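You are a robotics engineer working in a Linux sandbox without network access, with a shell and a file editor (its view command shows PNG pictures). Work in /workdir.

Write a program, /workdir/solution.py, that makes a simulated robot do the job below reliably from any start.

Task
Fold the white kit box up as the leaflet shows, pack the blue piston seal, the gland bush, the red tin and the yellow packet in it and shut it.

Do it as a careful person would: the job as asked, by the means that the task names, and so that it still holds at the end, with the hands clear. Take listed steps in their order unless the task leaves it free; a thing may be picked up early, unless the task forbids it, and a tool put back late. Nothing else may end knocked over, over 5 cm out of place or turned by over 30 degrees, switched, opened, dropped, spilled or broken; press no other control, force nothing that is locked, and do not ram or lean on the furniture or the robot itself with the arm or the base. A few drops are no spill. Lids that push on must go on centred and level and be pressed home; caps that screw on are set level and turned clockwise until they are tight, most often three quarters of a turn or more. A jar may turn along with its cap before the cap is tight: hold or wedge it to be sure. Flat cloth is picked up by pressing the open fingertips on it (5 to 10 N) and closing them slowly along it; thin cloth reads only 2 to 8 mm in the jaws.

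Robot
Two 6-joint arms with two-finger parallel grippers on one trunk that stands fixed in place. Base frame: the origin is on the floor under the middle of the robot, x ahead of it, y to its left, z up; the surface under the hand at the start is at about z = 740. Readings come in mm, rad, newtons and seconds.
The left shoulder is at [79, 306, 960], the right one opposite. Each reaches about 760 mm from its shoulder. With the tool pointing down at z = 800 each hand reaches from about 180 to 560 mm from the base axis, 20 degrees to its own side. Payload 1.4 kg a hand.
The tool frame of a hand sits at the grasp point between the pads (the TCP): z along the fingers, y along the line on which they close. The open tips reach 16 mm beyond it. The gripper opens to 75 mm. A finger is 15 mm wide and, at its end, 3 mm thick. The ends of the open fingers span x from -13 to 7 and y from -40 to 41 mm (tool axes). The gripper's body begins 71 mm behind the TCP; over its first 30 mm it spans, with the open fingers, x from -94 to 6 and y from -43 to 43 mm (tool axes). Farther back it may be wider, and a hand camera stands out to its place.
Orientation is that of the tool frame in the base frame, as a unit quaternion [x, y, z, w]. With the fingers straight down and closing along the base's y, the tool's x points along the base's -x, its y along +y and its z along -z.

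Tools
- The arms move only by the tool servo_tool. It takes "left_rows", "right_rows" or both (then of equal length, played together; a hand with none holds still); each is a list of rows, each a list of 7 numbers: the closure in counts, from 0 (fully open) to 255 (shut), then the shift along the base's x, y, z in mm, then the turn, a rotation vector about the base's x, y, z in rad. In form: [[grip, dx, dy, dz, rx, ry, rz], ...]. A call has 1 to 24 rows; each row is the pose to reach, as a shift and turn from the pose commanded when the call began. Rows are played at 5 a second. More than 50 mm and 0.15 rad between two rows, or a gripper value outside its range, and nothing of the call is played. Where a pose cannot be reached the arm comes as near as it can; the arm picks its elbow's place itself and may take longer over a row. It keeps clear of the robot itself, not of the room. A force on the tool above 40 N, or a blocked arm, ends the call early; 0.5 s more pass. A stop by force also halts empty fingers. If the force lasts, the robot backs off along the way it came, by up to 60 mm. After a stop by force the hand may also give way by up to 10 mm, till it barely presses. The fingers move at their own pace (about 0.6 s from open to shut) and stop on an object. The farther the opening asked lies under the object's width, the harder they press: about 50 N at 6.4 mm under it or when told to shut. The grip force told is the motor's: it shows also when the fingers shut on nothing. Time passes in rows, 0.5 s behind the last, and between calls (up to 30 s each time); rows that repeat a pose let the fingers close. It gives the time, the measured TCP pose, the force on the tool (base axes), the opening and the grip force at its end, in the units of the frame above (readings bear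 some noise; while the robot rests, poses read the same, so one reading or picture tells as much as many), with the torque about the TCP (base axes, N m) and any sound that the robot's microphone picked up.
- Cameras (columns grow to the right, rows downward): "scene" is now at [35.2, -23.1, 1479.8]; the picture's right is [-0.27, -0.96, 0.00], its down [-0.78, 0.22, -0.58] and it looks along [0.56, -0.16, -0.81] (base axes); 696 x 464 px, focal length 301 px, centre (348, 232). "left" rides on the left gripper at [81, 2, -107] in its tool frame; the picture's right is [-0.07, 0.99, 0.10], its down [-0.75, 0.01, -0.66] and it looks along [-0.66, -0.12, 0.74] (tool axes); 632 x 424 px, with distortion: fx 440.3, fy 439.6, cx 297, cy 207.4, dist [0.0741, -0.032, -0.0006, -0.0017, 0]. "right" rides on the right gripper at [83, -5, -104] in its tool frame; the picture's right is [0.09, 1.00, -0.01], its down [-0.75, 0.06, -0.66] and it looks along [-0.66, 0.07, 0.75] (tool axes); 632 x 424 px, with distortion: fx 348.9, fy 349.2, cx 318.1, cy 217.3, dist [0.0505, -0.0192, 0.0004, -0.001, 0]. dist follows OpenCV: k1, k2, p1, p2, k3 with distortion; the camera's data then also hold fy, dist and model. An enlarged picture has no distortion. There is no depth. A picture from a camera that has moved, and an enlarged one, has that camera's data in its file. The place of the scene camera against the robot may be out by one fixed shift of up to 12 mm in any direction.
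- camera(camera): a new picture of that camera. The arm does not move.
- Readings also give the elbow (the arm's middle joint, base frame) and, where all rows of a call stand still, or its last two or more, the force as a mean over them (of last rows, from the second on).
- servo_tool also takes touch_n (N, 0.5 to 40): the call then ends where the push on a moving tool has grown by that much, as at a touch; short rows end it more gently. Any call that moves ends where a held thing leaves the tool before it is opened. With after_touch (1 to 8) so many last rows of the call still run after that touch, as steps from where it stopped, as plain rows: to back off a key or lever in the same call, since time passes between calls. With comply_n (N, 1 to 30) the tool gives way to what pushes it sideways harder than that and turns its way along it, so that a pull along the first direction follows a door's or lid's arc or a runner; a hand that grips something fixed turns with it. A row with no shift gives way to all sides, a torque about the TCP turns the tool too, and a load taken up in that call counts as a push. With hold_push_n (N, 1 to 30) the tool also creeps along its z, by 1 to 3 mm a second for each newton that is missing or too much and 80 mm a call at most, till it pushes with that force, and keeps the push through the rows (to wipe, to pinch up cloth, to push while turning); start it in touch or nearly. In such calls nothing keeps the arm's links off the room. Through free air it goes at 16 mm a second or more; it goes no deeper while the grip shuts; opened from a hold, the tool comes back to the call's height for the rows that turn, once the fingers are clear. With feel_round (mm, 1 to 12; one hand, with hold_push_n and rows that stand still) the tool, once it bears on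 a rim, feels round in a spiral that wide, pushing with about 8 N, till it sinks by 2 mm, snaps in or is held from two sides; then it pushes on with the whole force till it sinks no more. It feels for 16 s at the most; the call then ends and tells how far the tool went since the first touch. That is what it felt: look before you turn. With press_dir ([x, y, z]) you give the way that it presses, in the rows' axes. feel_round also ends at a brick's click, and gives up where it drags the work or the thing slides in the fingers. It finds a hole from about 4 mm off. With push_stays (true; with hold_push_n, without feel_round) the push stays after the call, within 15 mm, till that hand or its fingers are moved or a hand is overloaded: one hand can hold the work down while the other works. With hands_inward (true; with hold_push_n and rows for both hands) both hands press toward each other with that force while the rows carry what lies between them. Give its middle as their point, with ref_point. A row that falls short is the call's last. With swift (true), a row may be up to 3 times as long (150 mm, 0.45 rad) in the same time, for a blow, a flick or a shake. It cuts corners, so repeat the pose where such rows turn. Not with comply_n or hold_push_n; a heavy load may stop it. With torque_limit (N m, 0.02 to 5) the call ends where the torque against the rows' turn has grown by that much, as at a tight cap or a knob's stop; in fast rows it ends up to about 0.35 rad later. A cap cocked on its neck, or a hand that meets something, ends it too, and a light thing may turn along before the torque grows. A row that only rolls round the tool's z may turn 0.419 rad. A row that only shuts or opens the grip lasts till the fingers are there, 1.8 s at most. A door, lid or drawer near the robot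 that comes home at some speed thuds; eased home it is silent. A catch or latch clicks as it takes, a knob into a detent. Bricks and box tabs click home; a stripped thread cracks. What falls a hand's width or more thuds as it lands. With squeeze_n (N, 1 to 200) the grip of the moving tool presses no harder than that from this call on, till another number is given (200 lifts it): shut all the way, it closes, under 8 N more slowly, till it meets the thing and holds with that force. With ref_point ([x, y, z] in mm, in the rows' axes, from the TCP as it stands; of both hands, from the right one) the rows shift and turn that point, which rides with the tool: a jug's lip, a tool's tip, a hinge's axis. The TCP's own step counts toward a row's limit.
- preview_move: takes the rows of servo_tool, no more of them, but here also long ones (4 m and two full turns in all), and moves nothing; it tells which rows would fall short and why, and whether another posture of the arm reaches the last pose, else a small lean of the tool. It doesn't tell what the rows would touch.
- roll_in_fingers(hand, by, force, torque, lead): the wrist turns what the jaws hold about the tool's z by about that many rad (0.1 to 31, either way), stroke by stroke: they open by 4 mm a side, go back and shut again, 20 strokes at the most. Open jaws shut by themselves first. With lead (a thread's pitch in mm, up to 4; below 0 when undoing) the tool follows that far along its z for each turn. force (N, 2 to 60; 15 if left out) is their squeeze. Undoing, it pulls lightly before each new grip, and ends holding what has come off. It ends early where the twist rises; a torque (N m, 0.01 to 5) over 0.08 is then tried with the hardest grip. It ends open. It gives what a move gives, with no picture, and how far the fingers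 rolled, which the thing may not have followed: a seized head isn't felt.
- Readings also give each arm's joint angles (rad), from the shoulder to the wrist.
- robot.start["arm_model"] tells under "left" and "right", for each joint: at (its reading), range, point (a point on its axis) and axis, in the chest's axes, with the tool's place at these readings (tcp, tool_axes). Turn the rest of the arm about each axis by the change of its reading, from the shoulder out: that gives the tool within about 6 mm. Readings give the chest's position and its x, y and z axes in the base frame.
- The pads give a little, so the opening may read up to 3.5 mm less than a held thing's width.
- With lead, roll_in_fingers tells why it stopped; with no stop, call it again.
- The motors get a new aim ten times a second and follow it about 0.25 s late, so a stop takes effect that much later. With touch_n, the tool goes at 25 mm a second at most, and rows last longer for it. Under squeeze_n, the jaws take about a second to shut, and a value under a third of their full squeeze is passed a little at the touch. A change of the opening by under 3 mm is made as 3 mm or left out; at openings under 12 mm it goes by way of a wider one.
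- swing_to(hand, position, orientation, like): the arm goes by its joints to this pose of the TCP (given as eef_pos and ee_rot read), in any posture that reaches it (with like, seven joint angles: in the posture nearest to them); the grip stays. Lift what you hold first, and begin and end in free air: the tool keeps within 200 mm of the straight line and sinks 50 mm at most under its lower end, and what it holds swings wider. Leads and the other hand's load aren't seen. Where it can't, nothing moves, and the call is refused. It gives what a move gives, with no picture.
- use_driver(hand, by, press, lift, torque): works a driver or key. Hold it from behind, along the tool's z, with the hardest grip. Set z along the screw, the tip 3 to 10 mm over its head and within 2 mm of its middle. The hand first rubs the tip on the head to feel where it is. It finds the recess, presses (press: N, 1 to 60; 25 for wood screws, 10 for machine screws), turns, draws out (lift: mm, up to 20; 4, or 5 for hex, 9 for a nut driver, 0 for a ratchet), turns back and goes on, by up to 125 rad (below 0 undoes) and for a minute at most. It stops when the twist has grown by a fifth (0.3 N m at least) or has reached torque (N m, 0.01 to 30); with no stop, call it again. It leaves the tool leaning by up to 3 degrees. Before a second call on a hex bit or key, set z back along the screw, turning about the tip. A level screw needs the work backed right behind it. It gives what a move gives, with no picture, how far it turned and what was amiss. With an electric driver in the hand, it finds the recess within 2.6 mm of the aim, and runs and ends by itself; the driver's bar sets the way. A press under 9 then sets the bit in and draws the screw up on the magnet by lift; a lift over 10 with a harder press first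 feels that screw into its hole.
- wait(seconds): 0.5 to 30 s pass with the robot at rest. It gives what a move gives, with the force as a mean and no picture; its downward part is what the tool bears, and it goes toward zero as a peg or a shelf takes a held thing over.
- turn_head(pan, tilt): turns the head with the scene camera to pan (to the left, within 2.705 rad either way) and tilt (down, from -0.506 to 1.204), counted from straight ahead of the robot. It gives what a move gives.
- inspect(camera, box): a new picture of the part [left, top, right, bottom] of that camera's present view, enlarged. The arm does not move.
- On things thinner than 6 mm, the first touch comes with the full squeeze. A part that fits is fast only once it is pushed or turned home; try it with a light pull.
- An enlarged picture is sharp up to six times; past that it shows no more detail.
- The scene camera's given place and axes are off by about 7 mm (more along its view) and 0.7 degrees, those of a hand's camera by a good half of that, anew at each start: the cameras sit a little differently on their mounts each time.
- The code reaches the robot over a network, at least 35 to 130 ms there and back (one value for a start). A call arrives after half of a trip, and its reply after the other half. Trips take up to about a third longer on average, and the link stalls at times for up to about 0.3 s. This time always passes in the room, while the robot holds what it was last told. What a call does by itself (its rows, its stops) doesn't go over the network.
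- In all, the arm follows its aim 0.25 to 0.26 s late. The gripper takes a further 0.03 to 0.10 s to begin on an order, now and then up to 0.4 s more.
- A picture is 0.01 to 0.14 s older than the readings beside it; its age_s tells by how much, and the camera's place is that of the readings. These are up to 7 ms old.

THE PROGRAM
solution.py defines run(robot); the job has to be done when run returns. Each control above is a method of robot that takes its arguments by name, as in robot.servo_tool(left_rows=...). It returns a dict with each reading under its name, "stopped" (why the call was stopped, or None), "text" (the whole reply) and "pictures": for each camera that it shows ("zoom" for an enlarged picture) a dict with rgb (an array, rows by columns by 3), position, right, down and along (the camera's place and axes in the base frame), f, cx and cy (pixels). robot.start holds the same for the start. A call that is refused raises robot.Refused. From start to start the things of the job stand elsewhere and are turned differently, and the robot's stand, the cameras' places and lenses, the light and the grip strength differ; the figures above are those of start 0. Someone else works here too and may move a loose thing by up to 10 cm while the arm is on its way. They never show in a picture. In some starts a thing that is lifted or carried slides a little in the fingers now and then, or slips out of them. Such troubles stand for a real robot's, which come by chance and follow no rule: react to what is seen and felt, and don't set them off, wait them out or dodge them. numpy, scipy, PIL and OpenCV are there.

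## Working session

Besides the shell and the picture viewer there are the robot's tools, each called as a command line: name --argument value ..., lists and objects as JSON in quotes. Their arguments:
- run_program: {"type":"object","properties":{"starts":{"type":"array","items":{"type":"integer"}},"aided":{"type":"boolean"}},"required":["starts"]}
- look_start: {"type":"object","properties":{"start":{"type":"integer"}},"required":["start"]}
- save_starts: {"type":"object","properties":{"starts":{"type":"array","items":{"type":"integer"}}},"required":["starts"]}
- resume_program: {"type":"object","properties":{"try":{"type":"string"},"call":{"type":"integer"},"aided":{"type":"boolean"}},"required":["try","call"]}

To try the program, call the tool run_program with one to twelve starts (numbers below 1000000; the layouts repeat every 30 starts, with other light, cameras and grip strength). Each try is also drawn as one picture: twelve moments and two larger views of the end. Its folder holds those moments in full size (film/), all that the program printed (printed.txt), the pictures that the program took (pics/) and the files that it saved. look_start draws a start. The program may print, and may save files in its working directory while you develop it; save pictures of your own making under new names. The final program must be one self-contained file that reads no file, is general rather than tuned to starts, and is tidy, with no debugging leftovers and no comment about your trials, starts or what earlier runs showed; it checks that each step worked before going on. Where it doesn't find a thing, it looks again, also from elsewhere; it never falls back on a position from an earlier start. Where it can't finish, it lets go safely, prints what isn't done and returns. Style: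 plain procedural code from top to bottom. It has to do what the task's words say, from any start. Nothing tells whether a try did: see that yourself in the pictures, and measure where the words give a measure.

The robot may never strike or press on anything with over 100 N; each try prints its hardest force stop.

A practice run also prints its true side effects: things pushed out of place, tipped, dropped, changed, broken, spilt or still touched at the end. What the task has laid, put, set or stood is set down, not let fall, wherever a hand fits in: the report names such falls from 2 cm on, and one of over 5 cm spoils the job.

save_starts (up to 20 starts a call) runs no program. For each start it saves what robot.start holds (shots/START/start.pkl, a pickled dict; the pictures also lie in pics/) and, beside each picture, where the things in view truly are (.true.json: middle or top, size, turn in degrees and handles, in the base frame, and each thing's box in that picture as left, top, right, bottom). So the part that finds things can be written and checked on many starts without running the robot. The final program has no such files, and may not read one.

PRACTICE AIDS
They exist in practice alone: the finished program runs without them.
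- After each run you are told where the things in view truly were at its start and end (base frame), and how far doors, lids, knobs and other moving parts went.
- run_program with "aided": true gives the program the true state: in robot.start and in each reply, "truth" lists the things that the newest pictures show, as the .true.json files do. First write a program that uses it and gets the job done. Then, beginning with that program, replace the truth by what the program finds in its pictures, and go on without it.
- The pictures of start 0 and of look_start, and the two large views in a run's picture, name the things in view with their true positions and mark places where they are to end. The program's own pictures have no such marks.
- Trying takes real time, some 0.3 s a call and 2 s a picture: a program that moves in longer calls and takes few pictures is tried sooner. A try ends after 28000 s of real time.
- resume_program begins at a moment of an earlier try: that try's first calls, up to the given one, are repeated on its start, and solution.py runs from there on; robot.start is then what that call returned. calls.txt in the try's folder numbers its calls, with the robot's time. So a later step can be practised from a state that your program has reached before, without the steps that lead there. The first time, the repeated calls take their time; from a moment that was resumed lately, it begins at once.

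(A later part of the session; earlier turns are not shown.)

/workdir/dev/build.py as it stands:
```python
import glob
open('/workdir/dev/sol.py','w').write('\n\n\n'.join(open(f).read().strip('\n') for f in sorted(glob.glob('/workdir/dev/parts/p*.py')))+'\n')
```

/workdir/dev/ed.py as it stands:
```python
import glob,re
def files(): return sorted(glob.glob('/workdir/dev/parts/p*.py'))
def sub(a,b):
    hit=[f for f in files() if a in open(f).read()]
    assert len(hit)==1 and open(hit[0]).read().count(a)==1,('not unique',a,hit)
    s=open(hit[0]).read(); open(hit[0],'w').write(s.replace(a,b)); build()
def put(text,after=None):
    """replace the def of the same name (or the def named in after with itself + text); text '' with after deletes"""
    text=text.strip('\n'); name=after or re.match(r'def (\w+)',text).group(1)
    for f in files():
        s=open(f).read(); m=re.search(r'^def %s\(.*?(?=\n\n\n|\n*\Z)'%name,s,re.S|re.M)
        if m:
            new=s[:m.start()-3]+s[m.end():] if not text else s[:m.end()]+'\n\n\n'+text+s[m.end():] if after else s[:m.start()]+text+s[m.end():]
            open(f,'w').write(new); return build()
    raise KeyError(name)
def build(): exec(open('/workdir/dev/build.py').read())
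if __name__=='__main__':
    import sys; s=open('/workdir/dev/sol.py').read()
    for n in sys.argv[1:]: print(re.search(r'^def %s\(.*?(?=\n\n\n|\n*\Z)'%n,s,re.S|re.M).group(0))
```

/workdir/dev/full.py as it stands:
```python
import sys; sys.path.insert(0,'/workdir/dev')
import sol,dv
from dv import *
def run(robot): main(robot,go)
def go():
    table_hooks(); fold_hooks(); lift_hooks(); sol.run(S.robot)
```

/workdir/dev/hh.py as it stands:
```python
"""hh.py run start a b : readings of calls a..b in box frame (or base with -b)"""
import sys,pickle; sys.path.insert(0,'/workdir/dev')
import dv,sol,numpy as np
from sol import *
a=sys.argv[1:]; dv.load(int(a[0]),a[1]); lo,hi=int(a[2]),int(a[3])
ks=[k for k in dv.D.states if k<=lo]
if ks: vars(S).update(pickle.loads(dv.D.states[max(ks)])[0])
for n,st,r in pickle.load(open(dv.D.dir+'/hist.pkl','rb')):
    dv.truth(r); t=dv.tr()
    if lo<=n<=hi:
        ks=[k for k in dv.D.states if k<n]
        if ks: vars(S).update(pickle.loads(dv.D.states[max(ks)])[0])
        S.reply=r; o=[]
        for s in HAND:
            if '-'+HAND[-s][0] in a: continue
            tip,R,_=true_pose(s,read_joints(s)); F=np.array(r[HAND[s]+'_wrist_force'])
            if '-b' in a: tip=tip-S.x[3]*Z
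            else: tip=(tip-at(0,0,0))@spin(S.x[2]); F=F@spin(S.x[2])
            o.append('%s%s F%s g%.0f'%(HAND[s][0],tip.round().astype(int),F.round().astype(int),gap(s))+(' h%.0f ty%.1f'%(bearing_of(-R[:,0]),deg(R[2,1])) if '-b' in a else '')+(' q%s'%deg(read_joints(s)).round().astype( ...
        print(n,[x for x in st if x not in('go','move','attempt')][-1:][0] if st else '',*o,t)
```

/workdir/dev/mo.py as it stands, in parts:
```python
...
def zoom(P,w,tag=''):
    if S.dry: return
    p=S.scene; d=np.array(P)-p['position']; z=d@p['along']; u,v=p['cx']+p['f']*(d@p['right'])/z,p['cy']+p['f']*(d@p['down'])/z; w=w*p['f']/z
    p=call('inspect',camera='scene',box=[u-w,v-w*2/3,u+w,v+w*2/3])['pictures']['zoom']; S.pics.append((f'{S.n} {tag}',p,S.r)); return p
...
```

run_program --starts '[145,146,147,148,149,150,151,152,153]'

```text
start 145: the program ran to its end; ended at 823 s after 854 calls; force stops 0; side effects: none; picture: runs/114_start145/film.png
truly, at the start (base frame, mm): white kit box middle [433.0, -24.0, 734.0], turned -99.0 degrees; blue piston seal middle [372.0, 281.0, 741.0], turned -113.0 degrees; white kit box inside top [434.0, -25.0, 735.0], turned -99.0 degrees; gland bush middle [211.0, -367.0, 741.0], turned -80.0 degrees; red tin middle [239.0, 223.0, 741.0], turned 117.0 degrees; yellow packet middle [290.0, -177.0, 741.0], turned -10.0 degrees; white kit box right front ear middle [318.0, -117.0, 734.0], turned to -0.0 degrees (shut 90.0, open 0.0); white kit box left front ear middle [351.0, 98.0, 734.0], turned to -0.0 degrees (shut 90.0, open 0.0); white kit box left side middle [449.0, 83.0, 734.0], turned to 0.0 degrees (shut 90.0, open 0.0); white kit box right side middle [416.0, -132.0, 734.0], turned to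 0.0 degrees (shut 90.0, open 0.0); white kit box front wall middle [337.0, -10.0, 734.0], turned to -0.0 degrees (shut 90.0, open 0.0); white kit box wall top middle [311.0, -6.0, 734.0], turned to -0.0 degrees (shut 90.0, open 0.0); white kit box inner wall middle [286.0, -2.0, 734.0], turned to 0.0 degrees (shut 90.0, open 0.0); white kit box left back ear middle [544.0, 69.0, 734.0], turned to 0.0 degrees (shut 90.0, open 0.0); white kit box right back ear middle [511.0, -147.0, 734.0], turned to 0.0 degrees (shut 90.0, open 0.0); white kit box back wall middle [528.0, -39.0, 734.0], turned to -0.0 degrees (shut 90.0, open 0.0)
truly, at the end (base frame, mm): white kit box middle [327.0, -32.0, 734.0], turned -83.0 degrees; white kit box inside top [328.0, -32.0, 735.0], turned -83.0 degrees
truly, parts that move: white kit box right front ear turns from 90 (shut) to 0 (open) degrees: -0 at the start, -78.9 to 172 on the way, 89.6 at the end; white kit box left front ear turns from 90 (shut) to 0 (open) degrees: -0 at the start, -78.6 to 172 on the way, 89.6 at the end; white kit box left side turns from 90 (shut) to 0 (open) degrees: 0 at the start, 0 to 161 on the way, 91.2 at the end; white kit box right side turns from 90 (shut) to 0 (open) degrees: 0 at the start, 0 to 161 on the way, 90.1 at the end; white kit box front wall turns from 90 (shut) to 0 (open) degrees: -0 at the start, -0 to 90.6 on the way, 89.4 at the end; white kit box wall top turns from 90 (shut) to 0 (open) degrees: -0 at the start, -0.1 to 97.9 on the way, 84.7 at the end; white kit box inner wall turns from 90 (shut) to 0 (open) degrees: 0 at the start, -8 to 109.7 on the way, 94.3 at the end; white kit box left back ear turns from 90 (shut) to 0 (open) degrees: 0 at the start, -78.6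 to 172 on the way, 89.7 at the end
The box is folded, packed and shut.

start 146: the program ran to its end; ended at 956 s after 993 calls; force stops 0; side effects: none; picture: runs/114_start146/film.png
truly, at the start (base frame, mm): white kit box middle [349.0, -24.0, 734.0], turned -77.0 degrees; blue piston seal middle [304.0, 270.0, 741.0], turned 47.0 degrees; white kit box inside top [351.0, -23.0, 736.0], turned -77.0 degrees; gland bush middle [452.0, -175.0, 741.0], turned -73.0 degrees; red tin middle [375.0, 156.0, 742.0], turned -94.0 degrees; yellow packet middle [368.0, -263.0, 743.0], turned -96.0 degrees; white kit box right side middle [374.0, -130.0, 734.0], turned to 0.0 degrees (shut 90.0, open 0.0); white kit box right front ear middle [277.0, -152.0, 734.0], turned to -0.0 degrees (shut 90.0, open 0.0); white kit box right back ear middle [467.0, -108.0, 734.0], turned to 0.0 degrees (shut 90.0, open 0.0); white kit box front wall middle [255.0, -45.0, 734.0], turned to -0.0 degrees (shut 90.0, open 0.0); white kit box left side middle [325.0, 83.0, 734.0], turned to 0.0 degrees (shut 90.0, open 0.0); white kit box wall top middle [230.0, -51.0, 734.0], turned to -0.0 degrees (shut 90.0, open 0.0); white kit box back wall middle [443.0, -2.0, 734.0], turned to -0.0 degrees (shut 90.0, open 0.0); white kit box left front ear middle [228.0, 60.0, 734.0], turned to -0.0 degrees (shut 90.0, open 0.0); white kit box inner wall middle [205.0, -57.0, 734.0], turned to -0.0 degrees (shut 90.0, open 0.0); white kit box left back ear middle [418.0, 104.0, 734.0], turned to 0.0 degrees (shut 90.0, open 0.0)
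truly, at the end (base frame, mm): white kit box middle [335.0, -61.0, 734.0], turned -85.0 degrees; white kit box inside top [336.0, -61.0, 736.0], turned -85.0 degrees; white kit box right side middle [343.0, -147.0, 757.0], turned to 90.1 degrees (shut 90.0, open 0.0)
truly, parts that move: white kit box right side turns from 90 (shut) to 0 (open) degrees: 0 at the start, 0 to 161 on the way, 90.1 at the end; white kit box right front ear turns from 90 (shut) to 0 (open) degrees: -0 at the start, -78.8 to 172 on the way, 89.6 at the end; white kit box right back ear turns from 90 (shut) to 0 (open) degrees: 0 at the start, -78.8 to 172 on the way, 89.4 at the end; white kit box front wall turns from 90 (shut) to 0 (open) degrees: -0 at the start, -0 to 90.4 on the way, 89.4 at the end; white kit box left side turns from 90 (shut) to 0 (open) degrees: 0 at the start, 0 to 161 on the way, 91.6 at the end; white kit box wall top turns from 90 (shut) to 0 (open) degrees: -0 at the start, -0.4 to 97.8 on the way, 84 at the end; white kit box back wall turns from 90 (shut) to 0 (open) degrees: -0 at the start, -0.9 to 90.5 on the way, 89.5 at the end; white kit box left front ear turns from 90 (shut) to 0 (open) degrees: -0 at the start, -78.9 to 172 on the way, 89.6 at the end
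The box is folded, packed and shut.

start 147: the program ran to its end; ended at 870 s after 934 calls; force stops 0; side effects: none; picture: runs/114_start147/film.png
truly, at the start (base frame, mm): white kit box middle [329.0, 198.0, 748.0], turned -95.0 degrees; blue piston seal middle [412.0, 395.0, 755.0], turned -137.0 degrees; white kit box inside top [331.0, 198.0, 749.0], turned -95.0 degrees; gland bush middle [337.0, 446.0, 756.0], turned -55.0 degrees; red tin middle [546.0, 28.0, 755.0], turned -121.0 degrees; yellow packet middle [238.0, -103.0, 756.0], turned 101.0 degrees; white kit box left front ear middle [240.0, 316.0, 748.0], turned to -0.0 degrees (shut 90.0, open 0.0); white kit box right side middle [319.0, 89.0, 748.0], turned to 0.0 degrees (shut 90.0, open 0.0); white kit box left side middle [339.0, 307.0, 748.0], turned to 0.0 degrees (shut 90.0, open 0.0); white kit box right front ear middle [220.0, 98.0, 748.0], turned to -0.0 degrees (shut 90.0, open 0.0); white kit box front wall middle [233.0, 207.0, 748.0], turned to -0.0 degrees (shut 90.0, open 0.0); white kit box wall top middle [207.0, 209.0, 748.0], turned to -0.0 degrees (shut 90.0, open 0.0); white kit box inner wall middle [181.0, 211.0, 748.0], turned to 0.0 degrees (shut 90.0, open 0.0); white kit box right back ear middle [415.0, 81.0, 748.0], turned to 0.0 degrees (shut 90.0, open 0.0); white kit box left back ear middle [435.0, 298.0, 748.0], turned to 0.0 degrees (shut 90.0, open 0.0); white kit box back wall middle [425.0, 190.0, 748.0], turned to -0.0 degrees (shut 90.0, open 0.0)
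truly, at the end (base frame, mm): white kit box middle [346.0, -2.0, 748.0], turned -91.0 degrees; white kit box inside top [348.0, -2.0, 749.0], turned -91.0 degrees; leaflet middle [567.0, 575.0, 879.0], turned -70.0 degrees
truly, parts that move: white kit box left front ear turns from 90 (shut) to 0 (open) degrees: -0 at the start, -78 to 172 on the way, 89.6 at the end; white kit box right side turns from 90 (shut) to 0 (open) degrees: 0 at the start, 0 to 160.8 on the way, 89.6 at the end; white kit box left side turns from 90 (shut) to 0 (open) degrees: 0 at the start, 0 to 160.8 on the way, 90.8 at the end; white kit box right front ear turns from 90 (shut) to 0 (open) degrees: -0 at the start, -78 to 172 on the way, 89.6 at the end; white kit box front wall turns from 90 (shut) to 0 (open) degrees: -0 at the start, -0.1 to 90.6 on the way, 89.4 at the end; white kit box wall top turns from 90 (shut) to 0 (open) degrees: -0 at the start, -0 to 96.9 on the way, 88.8 at the end; white kit box inner wall turns from 90 (shut) to 0 (open) degrees: 0 at the start, -5.5 to 108.2 on the way, 90.3 at the end; white kit box right back ear turns from 90 (shut) to 0 (open) degrees: 0 at the start, -78 to 172 on the way, 89.4 at the end
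carry_in: the gland bush is not in the jaws
The box is folded, packed and shut.

start 148: the program ran to its end; ended at 914 s after 948 calls; force stops 0; side effects: none; picture: runs/114_start148/film.png
truly, at the start (base frame, mm): white kit box middle [477.0, -7.0, 744.0], turned -119.0 degrees; blue piston seal middle [497.0, -257.0, 750.0], turned -60.0 degrees; white kit box inside top [479.0, -7.0, 745.0], turned -119.0 degrees; gland bush middle [319.0, 165.0, 751.0], turned 27.0 degrees; red tin middle [390.0, -206.0, 750.0], turned -152.0 degrees; yellow packet middle [473.0, 305.0, 751.0], turned -69.0 degrees; white kit box left front ear middle [444.0, 137.0, 744.0], turned to -0.0 degrees (shut 90.0, open 0.0); white kit box inner wall middle [348.0, 66.0, 744.0], turned to 0.0 degrees (shut 90.0, open 0.0); white kit box wall top middle [370.0, 53.0, 744.0], turned to -0.0 degrees (shut 90.0, open 0.0); white kit box front wall middle [393.0, 41.0, 744.0], turned to -0.0 degrees (shut 90.0, open 0.0); white kit box left side middle [530.0, 89.0, 744.0], turned to 0.0 degrees (shut 90.0, open 0.0); white kit box right front ear middle [337.0, -53.0, 744.0], turned to -0.0 degrees (shut 90.0, open 0.0); white kit box right side middle [424.0, -102.0, 744.0], turned to 0.0 degrees (shut 90.0, open 0.0); white kit box left back ear middle [614.0, 41.0, 744.0], turned to 0.0 degrees (shut 90.0, open 0.0); white kit box back wall middle [562.0, -54.0, 744.0], turned to -0.0 degrees (shut 90.0, open 0.0); white kit box right back ear middle [508.0, -149.0, 744.0], turned to 0.0 degrees (shut 90.0, open 0.0)
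truly, at the end (base frame, mm): white kit box middle [342.0, 31.0, 744.0], turned -89.0 degrees; white kit box inside top [344.0, 31.0, 745.0], turned -89.0 degrees
truly, parts that move: white kit box left front ear turns from 90 (shut) to 0 (open) degrees: -0 at the start, -78.1 to 172 on the way, 89.6 at the end; white kit box inner wall turns from 90 (shut) to 0 (open) degrees: 0 at the start, -1 to 109.9 on the way, 86 at the end; white kit box wall top turns from 90 (shut) to 0 (open) degrees: -0 at the start, -0.5 to 97.8 on the way, 93.1 at the end; white kit box front wall turns from 90 (shut) to 0 (open) degrees: -0 at the start, -0 to 90.7 on the way, 89.4 at the end; white kit box left side turns from 90 (shut) to 0 (open) degrees: 0 at the start, -0.1 to 160.8 on the way, 91.3 at the end; white kit box right front ear turns from 90 (shut) to 0 (open) degrees: -0 at the start, -78.3 to 172 on the way, 89.6 at the end; white kit box right side turns from 90 (shut) to 0 (open) degrees: 0 at the start, 0 to 160.9 on the way, 90 at the end; white kit box left back ear turns from 90 (shut) to 0 (open) degrees: 0 at the start, -78 to 172 on the way, 89.4 at the end
carry_in: the blue piston seal is not in the jaws
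The box is folded, packed and shut.

start 149: the program ran to its end; ended at 864 s after 883 calls; force stops 0; side effects: none; picture: runs/114_start149/film.png
truly, at the start (base frame, mm): white kit box middle [344.0, 98.0, 737.0], turned -95.0 degrees; blue piston seal middle [433.0, -125.0, 744.0], turned 14.0 degrees; white kit box inside top [345.0, 98.0, 738.0], turned -95.0 degrees; gland bush middle [354.0, 290.0, 744.0], turned 128.0 degrees; red tin middle [433.0, 451.0, 744.0], turned -1.0 degrees; yellow packet middle [329.0, -226.0, 744.0], turned -88.0 degrees; white kit box left side middle [354.0, 206.0, 737.0], turned to 0.0 degrees (shut 90.0, open 0.0); white kit box left front ear middle [255.0, 215.0, 737.0], turned to -0.0 degrees (shut 90.0, open 0.0); white kit box right front ear middle [235.0, -2.0, 737.0], turned to -0.0 degrees (shut 90.0, open 0.0); white kit box right side middle [334.0, -11.0, 737.0], turned to 0.0 degrees (shut 90.0, open 0.0); white kit box left back ear middle [449.0, 197.0, 737.0], turned to 0.0 degrees (shut 90.0, open 0.0); white kit box front wall middle [247.0, 107.0, 737.0], turned to -0.0 degrees (shut 90.0, open 0.0); white kit box wall top middle [222.0, 109.0, 737.0], turned to -0.0 degrees (shut 90.0, open 0.0); white kit box right back ear middle [429.0, -19.0, 737.0], turned to 0.0 degrees (shut 90.0, open 0.0); white kit box inner wall middle [196.0, 111.0, 737.0], turned to 0.0 degrees (shut 90.0, open 0.0); white kit box back wall middle [440.0, 89.0, 737.0], turned to -0.0 degrees (shut 90.0, open 0.0)
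truly, at the end (base frame, mm): white kit box middle [342.0, -7.0, 737.0], turned -89.0 degrees; white kit box inside top [343.0, -7.0, 738.0], turned -89.0 degrees
truly, parts that move: white kit box left side turns from 90 (shut) to 0 (open) degrees: 0 at the start, 0 to 161.3 on the way, 91.6 at the end; white kit box left front ear turns from 90 (shut) to 0 (open) degrees: -0 at the start, -78.9 to 172 on the way, 89.6 at the end; white kit box right front ear turns from 90 (shut) to 0 (open) degrees: -0 at the start, -78.9 to 172 on the way, 89.6 at the end; white kit box right side turns from 90 (shut) to 0 (open) degrees: 0 at the start, 0 to 161.1 on the way, 91.5 at the end; white kit box left back ear turns from 90 (shut) to 0 (open) degrees: 0 at the start, -78.9 to 172 on the way, 89.5 at the end; white kit box front wall turns from 90 (shut) to 0 (open) degrees: -0 at the start, -0 to 91.4 on the way, 89.4 at the end; white kit box wall top turns from 90 (shut) to 0 (open) degrees: -0 at the start, -0 to 97.6 on the way, 88.8 at the end; white kit box right back ear turns from 90 (shut) to 0 (open) degrees: 0 at the start, -78.9 to 172 on the way, 89.5 at the end
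The box is folded, packed and shut.

start 150: the program ran to its end; ended at 970 s after 1058 calls; force stops 0; side effects: none; picture: runs/114_start150/film.png
truly, at the start (base frame, mm): white kit box middle [483.0, -205.0, 741.0], turned 46.0 degrees; blue piston seal middle [273.0, -408.0, 748.0], turned 144.0 degrees; white kit box inside top [481.0, -204.0, 743.0], turned 46.0 degrees; gland bush middle [595.0, 189.0, 749.0], turned 157.0 degrees; red tin middle [376.0, 134.0, 749.0], turned -165.0 degrees; yellow packet middle [263.0, -309.0, 750.0], turned -35.0 degrees; white kit box lid flap middle [286.0, -13.0, 741.0], turned to 0.0 degrees (shut 90.0, open 0.0); white kit box left back ear middle [338.0, -216.0, 741.0], turned to 0.0 degrees (shut 90.0, open 0.0); white kit box left side middle [406.0, -283.0, 741.0], turned to 0.0 degrees (shut 90.0, open 0.0); white kit box lid middle [348.0, -73.0, 741.0], turned to 0.0 degrees (shut 90.0, open 0.0); white kit box left lid wing middle [277.0, -142.0, 741.0], turned to 0.0 degrees (shut 90.0, open 0.0); white kit box right lid wing middle [415.0, -1.0, 741.0], turned to 0.0 degrees (shut 90.0, open 0.0); white kit box back wall middle [413.0, -137.0, 741.0], turned to -0.0 degrees (shut 90.0, open 0.0); white kit box left front ear middle [478.0, -352.0, 741.0], turned to -0.0 degrees (shut 90.0, open 0.0); white kit box front wall middle [552.0, -272.0, 741.0], turned to -0.0 degrees (shut 90.0, open 0.0); white kit box right back ear middle [490.0, -60.0, 741.0], turned to 0.0 degrees (shut 90.0, open 0.0)
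truly, at the end (base frame, mm): white kit box middle [337.0, -31.0, 741.0], turned -87.0 degrees; white kit box inside top [338.0, -31.0, 743.0], turned -87.0 degrees
truly, parts that move: white kit box lid flap turns from 90 (shut) to 0 (open) degrees: 0 at the start, -1.4 to 123.7 on the way, 86.1 at the end; white kit box left back ear turns from 90 (shut) to 0 (open) degrees: 0 at the start, -78.9 to 172 on the way, 89.4 at the end; white kit box left side turns from 90 (shut) to 0 (open) degrees: 0 at the start, 0 to 161.2 on the way, 90.4 at the end; white kit box lid turns from 90 (shut) to 0 (open) degrees: 0 at the start, -0.8 to 93.5 on the way, 93.5 at the end; white kit box left lid wing turns from 90 (shut) to 0 (open) degrees: 0 at the start, 0 to 172 on the way, 94.7 at the end; white kit box right lid wing turns from 90 (shut) to 0 (open) degrees: 0 at the start, -0.4 to 172 on the way, 93.2 at the end; white kit box back wall turns from 90 (shut) to 0 (open) degrees: -0 at the start, -1.1 to 90.5 on the way, 90.5 at the end; white kit box left front ear turns from 90 (shut) to 0 (open) degrees: -0 at the start, -78.9 to 172 on the way, 89.6 at the end
advance_blank: the gland bush is not in the jaws
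The box is folded, packed and shut.

start 151: the program ran to its end; ended at 894 s after 930 calls; force stops 1, the hardest at 40 N; side effects: none; picture: runs/114_start151/film.png
truly, at the start (base frame, mm): white kit box middle [375.0, 127.0, 735.0], turned -125.0 degrees; blue piston seal middle [511.0, -131.0, 742.0], turned 153.0 degrees; white kit box inside top [376.0, 126.0, 737.0], turned -125.0 degrees; gland bush middle [295.0, -61.0, 743.0], turned 22.0 degrees; red tin middle [409.0, 330.0, 743.0], turned -101.0 degrees; yellow packet middle [342.0, 415.0, 743.0], turned -92.0 degrees; white kit box right side middle [312.0, 37.0, 735.0], turned to 0.0 degrees (shut 90.0, open 0.0); white kit box right back ear middle [391.0, -18.0, 735.0], turned to 0.0 degrees (shut 90.0, open 0.0); white kit box right front ear middle [231.0, 94.0, 735.0], turned to -0.0 degrees (shut 90.0, open 0.0); white kit box left front ear middle [356.0, 273.0, 735.0], turned to -0.0 degrees (shut 90.0, open 0.0); white kit box back wall middle [454.0, 71.0, 735.0], turned to -0.0 degrees (shut 90.0, open 0.0); white kit box front wall middle [296.0, 182.0, 735.0], turned to -0.0 degrees (shut 90.0, open 0.0); white kit box right lid wing middle [475.0, -64.0, 735.0], turned to 0.0 degrees (shut 90.0, open 0.0); white kit box inner wall middle [254.0, 212.0, 735.0], turned to 0.0 degrees (shut 90.0, open 0.0); white kit box wall top middle [275.0, 197.0, 735.0], turned to -0.0 degrees (shut 90.0, open 0.0); white kit box left side middle [438.0, 216.0, 735.0], turned to 0.0 degrees (shut 90.0, open 0.0)
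truly, at the end (base frame, mm): white kit box middle [348.0, -26.0, 735.0], turned -90.0 degrees; white kit box inside top [349.0, -26.0, 737.0], turned -90.0 degrees
truly, parts that move: white kit box right side turns from 90 (shut) to 0 (open) degrees: 0 at the start, 0 to 160.8 on the way, 89.9 at the end; white kit box right back ear turns from 90 (shut) to 0 (open) degrees: 0 at the start, -77.9 to 172 on the way, 89.4 at the end; white kit box right front ear turns from 90 (shut) to 0 (open) degrees: -0 at the start, -78 to 172 on the way, 89.6 at the end; white kit box left front ear turns from 90 (shut) to 0 (open) degrees: -0 at the start, -78.9 to 172 on the way, 89.6 at the end; white kit box back wall turns from 90 (shut) to 0 (open) degrees: -0 at the start, -1.1 to 90.5 on the way, 90.5 at the end; white kit box front wall turns from 90 (shut) to 0 (open) degrees: -0 at the start, -0.1 to 90.6 on the way, 89.4 at the end; white kit box right lid wing turns from 90 (shut) to 0 (open) degrees: 0 at the start, -1 to 172 on the way, 94.8 at the end; white kit box inner wall turns from 90 (shut) to 0 (open) degrees: 0 at the start, -7.4 to 109.9 on the way, 91.4 at the end
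advance_blank: stopped in row 9 (right hand): the force on the tool passed its limit at 40 N (the readings are from after the stop); the commanded pose is now the measured one
The box is folded, packed and shut.

start 152: the program ran to its end; ended at 785 s after 868 calls; force stops 0; side effects: none; picture: runs/114_start152/film.png
truly, at the start (base frame, mm): white kit box middle [435.0, 24.0, 741.0], turned -105.0 degrees; blue piston seal middle [628.0, -249.0, 748.0], turned -105.0 degrees; white kit box inside top [437.0, 23.0, 742.0], turned -105.0 degrees; gland bush middle [371.0, 238.0, 749.0], turned -74.0 degrees; red tin middle [526.0, 227.0, 748.0], turned -72.0 degrees; yellow packet middle [407.0, -253.0, 748.0], turned -59.0 degrees; white kit box right side middle [406.0, -82.0, 741.0], turned to 0.0 degrees (shut 90.0, open 0.0); white kit box right front ear middle [311.0, -56.0, 741.0], turned to -0.0 degrees (shut 90.0, open 0.0); white kit box left front ear middle [368.0, 155.0, 741.0], turned to -0.0 degrees (shut 90.0, open 0.0); white kit box inner wall middle [292.0, 62.0, 741.0], turned to 0.0 degrees (shut 90.0, open 0.0); white kit box right back ear middle [499.0, -107.0, 741.0], turned to 0.0 degrees (shut 90.0, open 0.0); white kit box wall top middle [317.0, 56.0, 741.0], turned to -0.0 degrees (shut 90.0, open 0.0); white kit box front wall middle [342.0, 49.0, 741.0], turned to -0.0 degrees (shut 90.0, open 0.0); white kit box left side middle [464.0, 129.0, 741.0], turned to 0.0 degrees (shut 90.0, open 0.0); white kit box right lid wing middle [594.0, -122.0, 741.0], turned to 0.0 degrees (shut 90.0, open 0.0); white kit box back wall middle [528.0, -2.0, 741.0], turned to -0.0 degrees (shut 90.0, open 0.0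)
truly, at the end (base frame, mm): white kit box middle [347.0, -37.0, 741.0], turned -89.0 degrees; white kit box inside top [348.0, -37.0, 742.0], turned -89.0 degrees
truly, parts that move: white kit box right side turns from 90 (shut) to 0 (open) degrees: 0 at the start, 0 to 160.8 on the way, 89.9 at the end; white kit box right front ear turns from 90 (shut) to 0 (open) degrees: -0 at the start, -78.1 to 172 on the way, 89.6 at the end; white kit box left front ear turns from 90 (shut) to 0 (open) degrees: -0 at the start, -76.8 to 172 on the way, 89.6 at the end; white kit box inner wall turns from 90 (shut) to 0 (open) degrees: 0 at the start, -5.6 to 109.4 on the way, 88 at the end; white kit box right back ear turns from 90 (shut) to 0 (open) degrees: 0 at the start, -78.1 to 172 on the way, 89.4 at the end; white kit box wall top turns from 90 (shut) to 0 (open) degrees: -0 at the start, -0 to 97 on the way, 91.1 at the end; white kit box front wall turns from 90 (shut) to 0 (open) degrees: -0 at the start, -0.1 to 90.6 on the way, 89.3 at the end; white kit box left side turns from 90 (shut) to 0 (open) degrees: 0 at the start, 0 to 160.5 on the way, 90.1 at the end
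The box is folded, packed and shut.

start 153: the program ran to its end; ended at 749 s after 966 calls; force stops 1, the hardest at 40 N; side effects: none; picture: runs/114_start153/film.png
truly, at the start (base frame, mm): white kit box middle [428.0, -78.0, 732.0], turned -111.0 degrees; blue piston seal middle [380.0, -400.0, 739.0], turned 100.0 degrees; white kit box inside top [429.0, -78.0, 733.0], turned -111.0 degrees; gland bush middle [646.0, 59.0, 740.0], turned -36.0 degrees; red tin middle [365.0, -248.0, 739.0], turned 91.0 degrees; yellow packet middle [439.0, 130.0, 739.0], turned -179.0 degrees; white kit box right side middle [388.0, -179.0, 732.0], turned to 0.0 degrees (shut 90.0, open 0.0); white kit box right front ear middle [296.0, -144.0, 732.0], turned to -0.0 degrees (shut 90.0, open 0.0); white kit box right back ear middle [478.0, -214.0, 732.0], turned to 0.0 degrees (shut 90.0, open 0.0); white kit box front wall middle [337.0, -43.0, 732.0], turned to -0.0 degrees (shut 90.0, open 0.0); white kit box wall top middle [313.0, -33.0, 732.0], turned to -0.0 degrees (shut 90.0, open 0.0); white kit box right lid wing middle [570.0, -239.0, 732.0], turned to 0.0 degrees (shut 90.0, open 0.0); white kit box back wall middle [518.0, -112.0, 732.0], turned to -0.0 degrees (shut 90.0, open 0.0); white kit box inner wall middle [289.0, -24.0, 732.0], turned to -0.0 degrees (shut 90.0, open 0.0); white kit box lid middle [603.0, -145.0, 732.0], turned to 0.0 degrees (shut 90.0, open 0.0); white kit box left side middle [467.0, 24.0, 732.0], turned to 0.0 degrees (shut 90.0, open 0.0)
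truly, at the end (base frame, mm): white kit box middle [429.0, -110.0, 732.0], turned -100.0 degrees; blue piston seal middle [380.0, -400.0, 739.0], turned 100.0 degrees; white kit box inside top [431.0, -110.0, 733.0], turned -100.0 degrees; gland bush middle [382.0, 280.0, 740.0], turned -32.0 degrees; red tin middle [315.0, -315.0, 739.0], turned 47.0 degrees; yellow packet middle [414.0, 183.0, 739.0], turned 160.0 degrees; white kit box right side middle [415.0, -195.0, 755.0], turned to 90.4 degrees (shut 90.0, open 0.0); white kit box right front ear middle [350.0, -155.0, 754.0], turned to 89.7 degrees (shut 90.0, open 0.0)
truly, parts that move: white kit box right side turns from 90 (shut) to 0 (open) degrees: 0 at the start, 0 to 160.9 on the way, 90.4 at the end; white kit box right front ear turns from 90 (shut) to 0 (open) degrees: -0 at the start, -78.3 to 172 on the way, 89.7 at the end; white kit box right back ear turns from 90 (shut) to 0 (open) degrees: 0 at the start, -78.2 to 172 on the way, 89.2 at the end; white kit box front wall turns from 90 (shut) to 0 (open) degrees: -0 at the start, -0 to 2.5 on the way, 0 at the end; white kit box wall top turns from 90 (shut) to 0 (open) degrees: -0 at the start, -0.2 to 1.6 on the way, -0 at the end; white kit box right lid wing turns from 90 (shut) to 0 (open) degrees: 0 at the start, 0 to 0 on the way, 0 at the end; white kit box back wall turns from 90 (shut) to 0 (open) degrees: -0 at the start, -0 to 0.1 on the way, -0 at the end; white kit box inner wall turns from 90 (shut) to 0 (open) degrees: -0 at the start, -0.1 to 1.3 on the way, 0 at the end
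lift_front: stopped in row 1 (left hand): the arm was blocked; the commanded pose is now the measured one
lift_front: stopped in row 1 (right hand): the force on the tool passed its limit at 40 N (the readings are from after the stop); the commanded pose is now the measured one
Gave up because the front wall does not stay up. Not done: fold the box, pack the blue piston seal, pack the gland bush, pack the red tin, pack the yellow packet, shut the box.
```

```bash
cd /workdir; cp dev/full.py solution.py; ls runs/114_start153/pics | grep png | tail -12 | tr '\n' ' '
```

```text
851_zoom.png 852_left.png 876_zoom.png 877_left.png 900_zoom.png 901_left.png 931_zoom.png 932_left.png 961_zoom.png 962_left.png 965_zoom.png 999_zoom.png 
```

run_program --starts '[153]' --aided true

```text
start 153: the program ran to its end; ended at 814 s after 1023 calls; force stops 0; side effects: none; picture: runs/115_start153/film.png
truly, at the start (base frame, mm): white kit box middle [428.0, -78.0, 732.0], turned -111.0 degrees; blue piston seal middle [380.0, -400.0, 739.0], turned 100.0 degrees; white kit box inside top [429.0, -78.0, 733.0], turned -111.0 degrees; gland bush middle [646.0, 59.0, 740.0], turned -36.0 degrees; red tin middle [365.0, -248.0, 739.0], turned 91.0 degrees; yellow packet middle [439.0, 130.0, 739.0], turned -179.0 degrees; white kit box right side middle [388.0, -179.0, 732.0], turned to 0.0 degrees (shut 90.0, open 0.0); white kit box right front ear middle [296.0, -144.0, 732.0], turned to -0.0 degrees (shut 90.0, open 0.0); white kit box right back ear middle [478.0, -214.0, 732.0], turned to 0.0 degrees (shut 90.0, open 0.0); white kit box front wall middle [337.0, -43.0, 732.0], turned to -0.0 degrees (shut 90.0, open 0.0); white kit box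 wall top middle [313.0, -33.0, 732.0], turned to -0.0 degrees (shut 90.0, open 0.0); white kit box right lid wing middle [570.0, -239.0, 732.0], turned to 0.0 degrees (shut 90.0, open 0.0); white kit box back wall middle [518.0, -112.0, 732.0], turned to -0.0 degrees (shut 90.0, open 0.0); white kit box inner wall middle [289.0, -24.0, 732.0], turned to -0.0 degrees (shut 90.0, open 0.0); white kit box lid middle [603.0, -145.0, 732.0], turned to 0.0 degrees (shut 90.0, open 0.0); white kit box left side middle [467.0, 24.0, 732.0], turned to 0.0 degrees (shut 90.0, open 0.0)
truly, at the end (base frame, mm): white kit box middle [428.0, -112.0, 732.0], turned -100.0 degrees; blue piston seal middle [380.0, -400.0, 739.0], turned 100.0 degrees; white kit box inside top [429.0, -112.0, 733.0], turned -100.0 degrees; gland bush middle [382.0, 289.0, 740.0], turned -12.0 degrees; red tin middle [307.0, -310.0, 739.0], turned 45.0 degrees; yellow packet middle [415.0, 186.0, 739.0], turned 161.0 degrees; white kit box right side middle [413.0, -198.0, 755.0], turned to 89.1 degrees (shut 90.0, open 0.0); white kit box right front ear middle [348.0, -158.0, 755.0], turned to 90.0 degrees (shut 90.0, open 0.0)
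truly, parts that move: white kit box right side turns from 90 (shut) to 0 (open) degrees: 0 at the start, 0 to 160.9 on the way, 89.1 at the end; white kit box right front ear turns from 90 (shut) to 0 (open) degrees: -0 at the start, -78.3 to 172 on the way, 90 at the end; white kit box right back ear turns from 90 (shut) to 0 (open) degrees: 0 at the start, -78.3 to 172 on the way, 89.2 at the end; white kit box front wall turns from 90 (shut) to 0 (open) degrees: -0 at the start, -0 to 3.6 on the way, 0 at the end; white kit box wall top turns from 90 (shut) to 0 (open) degrees: -0 at the start, -0.4 to 2.6 on the way, -0 at the end; white kit box right lid wing turns from 90 (shut) to 0 (open) degrees: 0 at the start, 0 to 0 on the way, 0 at the end; white kit box back wall turns from 90 (shut) to 0 (open) degrees: -0 at the start, -0 to 0.1 on the way, -0 at the end; white kit box inner wall turns from 90 (shut) to 0 (open) degrees: -0 at the start, -0.2 to 2.2 on the way, 0.1 at the end
```

```bash
cd /workdir; cp dev/good_112.py solution.py; grep -n "LIFT\|STOP\|SHORT\|PRINT\|calibrate\|place" runs/115_start153/log.txt | cut -c1-150 | head -40
```

```text
2:6 place [ 420. -110.  -96.] [('y', [-9.0, -3.0], 18.0), ('b', [-8.0, -1.0], 18.0), ('r', [-8.0, -2.0], 18.0), ('g', [-15.0, -1.0], 18.0)]
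10:PRINT advance_blank: the gland bush is not in the jaws
12:148 place [ 420. -110.  -96.] [('y', [2.0, -6.0], 18.0), ('b', [1.0, -4.0], 18.0), ('r', [1.0, -5.0], 18.0), ('g', [-4.0, -4.0], 18.0)]
25:281 calibrate t246 [-3.2 -4.2 -1.3 -5.1]
27:LIFT 10 8 9 13 23 26 9
29:LIFT 12 11 17 22 27 32 40
33:LIFT 10 4 7 12 15 24 10
35:LIFT 12 11 16 27 35 45
43:LIFT 11 0/-0/0 0/-0/0 0/-0/0 0/-0/0 0/-0/0 4/2/2 1/-0/-0
45:LIFT 12 0/-0/0 0/-0/0 0/-0/0 0/-0/0 2/1/1 0/1/1
47:LIFT 13 0/-0/0 0/-0/0 0/-0/0 0/-0/0 0/-0/0 0/-0/0 0/-0/0 0/-0/0 0/-0/0
49:LIFT 12 0/-0/0 0/-0/0 0/-0/0 0/-0/0 0/-0/0 0/-0/-0
51:STOP 604 stopped in row 1 (left hand): the arm was blocked; the commanded pose is now the measured one
52:PRINT lift_front: stopped in row 1 (left hand): the arm was blocked; the commanded pose is now the measured one
55:STOP 637 stopped in row 1 (left hand): the arm was blocked; the commanded pose is now the measured one
56:PRINT lift_front: stopped in row 1 (left hand): the arm was blocked; the commanded pose is now the measured one
59:LIFT 11 0/-0/0 0/-0/0 0/-0/0 0/-0/0 0/-0/0 0/-0/0 0/-0/0 0/-0/0
61:LIFT 12 0/-0/0 0/-0/0 0/-0/0 0/-0/0 0/-0/0 0/-0/0 0/-0/-0
63:LIFT 13 0/-0/0 0/-0/0 0/-0/0 0/-0/0 0/-0/0
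65:STOP 746 stopped in row 1 (left hand): the arm was blocked; the commanded pose is now the measured one
66:PRINT lift_front: stopped in row 1 (left hand): the arm was blocked; the commanded pose is now the measured one
69:LIFT 14 0/-0/0 0/-0/0 0/-0/0 0/-0/0 0/-0/0 0/-0/0 0/-0/0 0/-0/0 0/-0/0 0/-0/0 0/-0/0
71:STOP 817 stopped in row 1 (left hand): the arm was blocked; the commanded pose is now the measured one
72:PRINT lift_front: stopped in row 1 (left hand): the arm was blocked; the commanded pose is now the measured one
75:LIFT 11 0/-0/0 0/-0/0 0/-0/0 0/-0/0 0/-0/0 0/-0/0 0/-0/0 0/-0/0 0/-0/0 0/-0/0
77:LIFT 12 0/-0/0 0/-0/0 0/-0/0 0/-0/0 0/-0/0 0/-0/0 0/-0/0 0/-0/0 0/-0/0
79:LIFT 13 0/-0/0 0/-0/0 0/-0/0 0/-0/0 0/-0/0 0/-0/0 0/-0/-0
81:LIFT 12 0/-0/0 0/-0/0 0/-0/0 0/-0/0 0/-0/0 0/-0/0 0/-0/0
83:STOP 960 stopped in row 1 (left hand): the arm was blocked; the commanded pose is now the measured one
84:PRINT lift_front: stopped in row 1 (left hand): the arm was blocked; the commanded pose is now the measured one
87:LIFT 15 0/-0/0 0/-0/0 0/-0/0 0/-0/0 0/-0/0 0/-0/0 0/-0/0 0/-0/0 0/-0/0 0/-0/0
89:PRINT Gave up because the front wall does not stay up. Not done: fold the box, pack the blue piston seal, pack the gland bush, pack the red tin, pa
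```

```bash
cd /workdir; sed -n '41,48p' runs/115_start153/log.txt | cut -c1-60 | grep look; python3 dev/hh.py 115 153 470 545 -l -q | grep lift_edge | cut -c1-110 | head -19; echo; python3 dev/hh.py 103 101 394 408 -l -q | cut -c1-110
```

```text
483 look t423 0.84 [-4.  -4.9 -1.2] L89/88 LF92/90 LB90/90
486 look t430 0.84 [-4.1 -4.6 -1.2]
512 look t448 0.72 [-3.7 -4.8 -1.3] F0/1 T-1/0
534 look t463 0.75 [-3.8 -4.1 -0.5] F-1/0 T3/1
564 look t484 0.73 [-3.3 -4.3 -0.5] F-2/0 T0/0
488 lift_edge l[ -35 -134   76] F[3 2 0] g37 q[ 57  39  87  47  89 -29] [422, -105, -99, 0] 
490 lift_edge l[ -17 -157   -1] F[-1 -1  1] g44 q[ 64  47  94  33  94 -36] [422, -105, -99, 0] 
492 lift_edge l[ -12 -140    1] F[ -1 -12   2] g45 q[ 63  48  92  31  95 -38] [422, -105, -99, 0] 
494 lift_edge l[ -12 -139    1] F[  1 -12  -7] g45 q[ 63  48  91  33  95 -38] [422, -105, -99, 0] 
496 lift_edge l[ -11 -139    1] F[ -2 -14  -5] g45 q[ 63  48  91  33  94 -38] [422, -105, -99, 0] 
498 lift_edge l[ -11 -139    1] F[ -3 -14  -6] g45 q[ 63  49  90  33  94 -38] [422, -105, -99, 0] 
500 lift_edge l[ -11 -139    1] F[  1 -11  -7] g45 q[ 63  48  91  33  94 -38] [422, -105, -99, 0] 
502 lift_edge l[ -11 -139    2] F[  1 -11  -8] g45 q[ 63  48  91  33  94 -38] [422, -105, -99, 0] 
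504 lift_edge l[ -10 -132   13] F[ -1 -10  -1] g45 q[ 63  47  90  34  95 -39] [425, -107, -99, 0] F4 T2
506 lift_edge l[  2 -71  60] F[1 2 0] g44 q[ 60  44  86  30 101 -40] [425, -107, -99, 0] F1 T0
514 lift_edge l[ -17 -157   -1] F[-1 -1  2] g44 q[ 64  48  92  34  94 -37] [425, -107, -99, 0] 
516 lift_edge l[ -12 -143    1] F[ -4 -14  -1] g45 q[ 63  48  91  32  94 -38] [425, -107, -99, 0] 
518 lift_edge l[ -12 -143    1] F[ -1 -13  -6] g45 q[ 63  48  91  33  94 -38] [425, -107, -99, 0] 
520 lift_edge l[ -12 -143    1] F[ -3 -16  -5] g45 q[ 63  49  90  33  94 -38] [425, -107, -99, 0] 
522 lift_edge l[ -12 -143    1] F[ -2 -15  -7] g46 q[ 63  49  90  34  94 -38] [425, -107, -99, 0] 
524 lift_edge l[ -12 -143    1] F[ -1 -14  -7] g45 q[ 63  49  90  33  94 -38] [425, -107, -99, 0] 
526 lift_edge l[ -11 -132   10] F[ -3 -13  -2] g45 q[ 62  48  89  34  95 -39] [428, -109, -100, 0] T1
528 lift_edge l[  4 -54  73] F[-1  1  1] g44 q[ 59  44  86  27 103 -41] [428, -109, -100, 0] 
536 lift_edge l[ -17 -156   -1] F[ 0 -2  2] g44 q[ 63  48  92  33  94 -37] [428, -109, -100, 0] 

396 lift_edge l[ -15 -155    4] F[-2 -3  5] g44 q[ 64  43  94  31  91 -36] [424, -122, -102, 0] 
398 lift_edge l[ -15 -141    6] F[ -1 -12   3] g46 q[ 63  44  92  30  93 -37] [424, -122, -102, 0] 
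400 lift_edge l[ -15 -140    8] F[ -3 -16   0] g46 q[ 63  44  92  31  92 -37] [424, -122, -102, 0] 
402 lift_edge l[ -15 -139    9] F[ -1 -14  -1] g46 q[ 63  44  91  31  92 -37] [424, -122, -102, 0] 
404 lift_edge l[ -15 -139   11] F[ -1 -14  -1] g46 q[ 63  44  91  32  92 -37] [424, -123, -102, 0] F2
406 lift_edge l[ -15 -137   24] F[ -2 -14   0] g46 q[ 63  42  91  33  92 -37] [425, -123, -103, 0] F4 T7 I6
408 lift_edge l[ -16 -125   43] F[ -3 -13   5] g46 q[ 62  41  89  35  93 -38] [425, -123, -103, 0] F0 T27 I24
```

```bash
cd /workdir && cmp solution.py dev/good_112.py && echo same && cat dev/fin.py && ls runs | grep -E '^11[2-5]_' | tr '\n' ' ' && wc solution.py
```

```text
same
import sys,glob,os,cv2,numpy as np
for tag,k in (('in',-3),('shut',-1)):
    ims=[]
    for d in sorted(glob.glob('/workdir/runs/%s_start*'%sys.argv[1])):
        fs=sorted(glob.glob(d+'/pics/*zoom.png'),key=lambda f:int(os.path.basename(f).split('_')[0]))
        im=cv2.resize(cv2.imread(fs[k]),(390,260),interpolation=cv2.INTER_AREA)
        cv2.putText(im,d[-3:],(4,20),0,.7,(0,255,0),2); ims.append(im)
    cv2.imwrite(f'/tmp/{tag}.png',np.vstack([np.hstack(ims[i:i+4]) for i in range(0,12,4)]))
ims=[]
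for d in sorted(glob.glob('/workdir/runs/%s_start*'%sys.argv[1])):
    for h in ('left','right'):
        fs=sorted(glob.glob(d+f'/pics/*{h}.png'),key=lambda f:int(os.path.basename(f).split('_')[0]))
        im=cv2.resize(cv2.imread(fs[-1]),(300,200),interpolation=cv2.INTER_AREA)
        cv2.putText(im,d[-3:]+h[0],(4,20),0,.6,(0,255,0),2); ims.append(im)
cv2.imwrite('/tmp/sides.png',np.vstack([np.hstack(ims[i:i+6]) for i in range(0,24,6)]))
112_start124 112_start125 112_start126 112_start127 112_start128 112_start129 112_start130 112_start131 112_start132 112_start133 112_start134 112_start135 113_start136 113_start137 113_start138 113_start139 113_start140 113_start141 113_start142 113_start143 113_start144 114_start145 114_start146 114_start147 114_start148 114_start149 114_start150 114_start151 114_start152 114_start153 115_start153  2006 13346 90533 solution.py
```

```bash
cd /workdir && python3 dev/ed.py lift_edge lift_front put_front_up
```

```text
def lift_edge(s, crease, out, length, camera, fold, inward, lean=0):
    """Break a crease: press an open finger against the panel's cut edge and wipe that upward, step by step.

    Gives the angle reached, or None if the edge slipped off. Even then it stays a little raised, and holds better
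    the next time.
    """
    def arc(a):
        return cs(a) * out + sn(a) * Z

    out = along(*out)
    R = axes(-arc(81) - sn(lean) * along(*camera), along(*camera))
    edge = at(*crease) - 22 * arc(-9) + length * arc(fold) - min(8, length * sn(fold)) * Z
    down = 3 * (length * sn(fold) < 8) * Z
    go(s, *rise(s), *[(edge + 11 * out + z * Z, R, 44) for z in (75, 20, 12, 6)], (edge + 7 * out, R),
       (edge + 7 * out, R, 44, -down))
    go(s, (edge, R, 44, -down - inward * arc(fold)))
    origin, upward = np.r_[tip_now(s)[:2], edge[2] + 2] - length * arc(fold), 180 / length
    for _ in range(20):
        go(s, (origin + length * arc(fold), R, 44, upward * arc(fold + 90) - inward * arc(fold)), ramp=8)
        way = tip_now(s) - origin
        before, fold = fold, deg(np.arctan2(way[2], way @ out))
        upward += 1.5 * (length * sn(fold - before) < 3)
        if norm(way) < length - 12:
            return None
        if fold > 38:
            return fold
def lift_front(s, inward):
    """Lift the front panels by their edge and swing them upright, so that they spring back half way."""
    pin(-s, -s * 10, 20, 25, out=37, ahead=-2, turn=27, brace=(0, -3))
    fold = lift_edge(s, (s * 14, -74, 0), (0, -1, 0), 93.5, (s, 0, 0), angle("front"), inward, lean=9)
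    if fold:
        go(s, *[(at(s * 14, -52 - 92 * cs(a), 92 * sn(a) - 2), tool([-s * sn(a / 4), sn(9), -1], [s, 0, 0]), 44,
                 2 * along(0, sn(a), cs(a)) + 4 * along(0, cs(a), -sn(a))) for a in np.linspace(fold, 92, 6)], speed=12)
    tip, R = tip_now(s) if fold else aim(s)[0], aim(s)[1]
    go(s, (tip + along(0, -5, 5), R), (tip + along(0, -20, 25), R), speed=15, ramp=6)
def put_front_up(s):
    """Break the front wall's lower and upper crease, in the order in which they give, and raise it."""
    for inward in (11, 12, 13, 12, 14, 15) * 3:
        if angle("top") + angle("inner") > 14:
            attempt(raise_front, s)
            look_at_front(s, ("front", 0, 80), ("top", 0, 55))
        else:
            attempt(crease_top, s) if angle("front") > 33 else attempt(lift_front, s, inward)
            look_at_front(s, ("front", -2, 55), ("top", -2, 55))
        if angle("top") + angle("inner") > 14 and angle("front") > 28:
            return
    raise Stuck("the front wall does not stay up")
```

```bash
cd /workdir && cat > dev/fin2.py <<'E'
import sys,glob,os,cv2,numpy as np
ds=sum([sorted(glob.glob('/workdir/runs/%s_start*'%a)) for a in sys.argv[1:]],[])
def grid(ims,c):
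    while len(ims)%c: ims.append(np.zeros_like(ims[0]))
    return np.vstack([np.hstack(ims[i:i+c]) for i in range(0,len(ims),c)])
key=lambda f:int(os.path.basename(f).split('_')[0])
for tag,k in (('in',-3),('shut',-1)):
    ims=[]
    for d in ds:
        fs=sorted(glob.glob(d+'/pics/*zoom.png'),key=key)
        im=cv2.resize(cv2.imread(fs[k]),(360,240),interpolation=cv2.INTER_AREA)
        cv2.putText(im,d[-3:],(4,20),0,.7,(0,255,0),2); ims.append(im)
    cv2.imwrite(f'/tmp/{tag}.png',grid(ims,5 if len(ds)>12 else 4))
E
python3 dev/fin2.py 113 114
```

```text
(no output)
```

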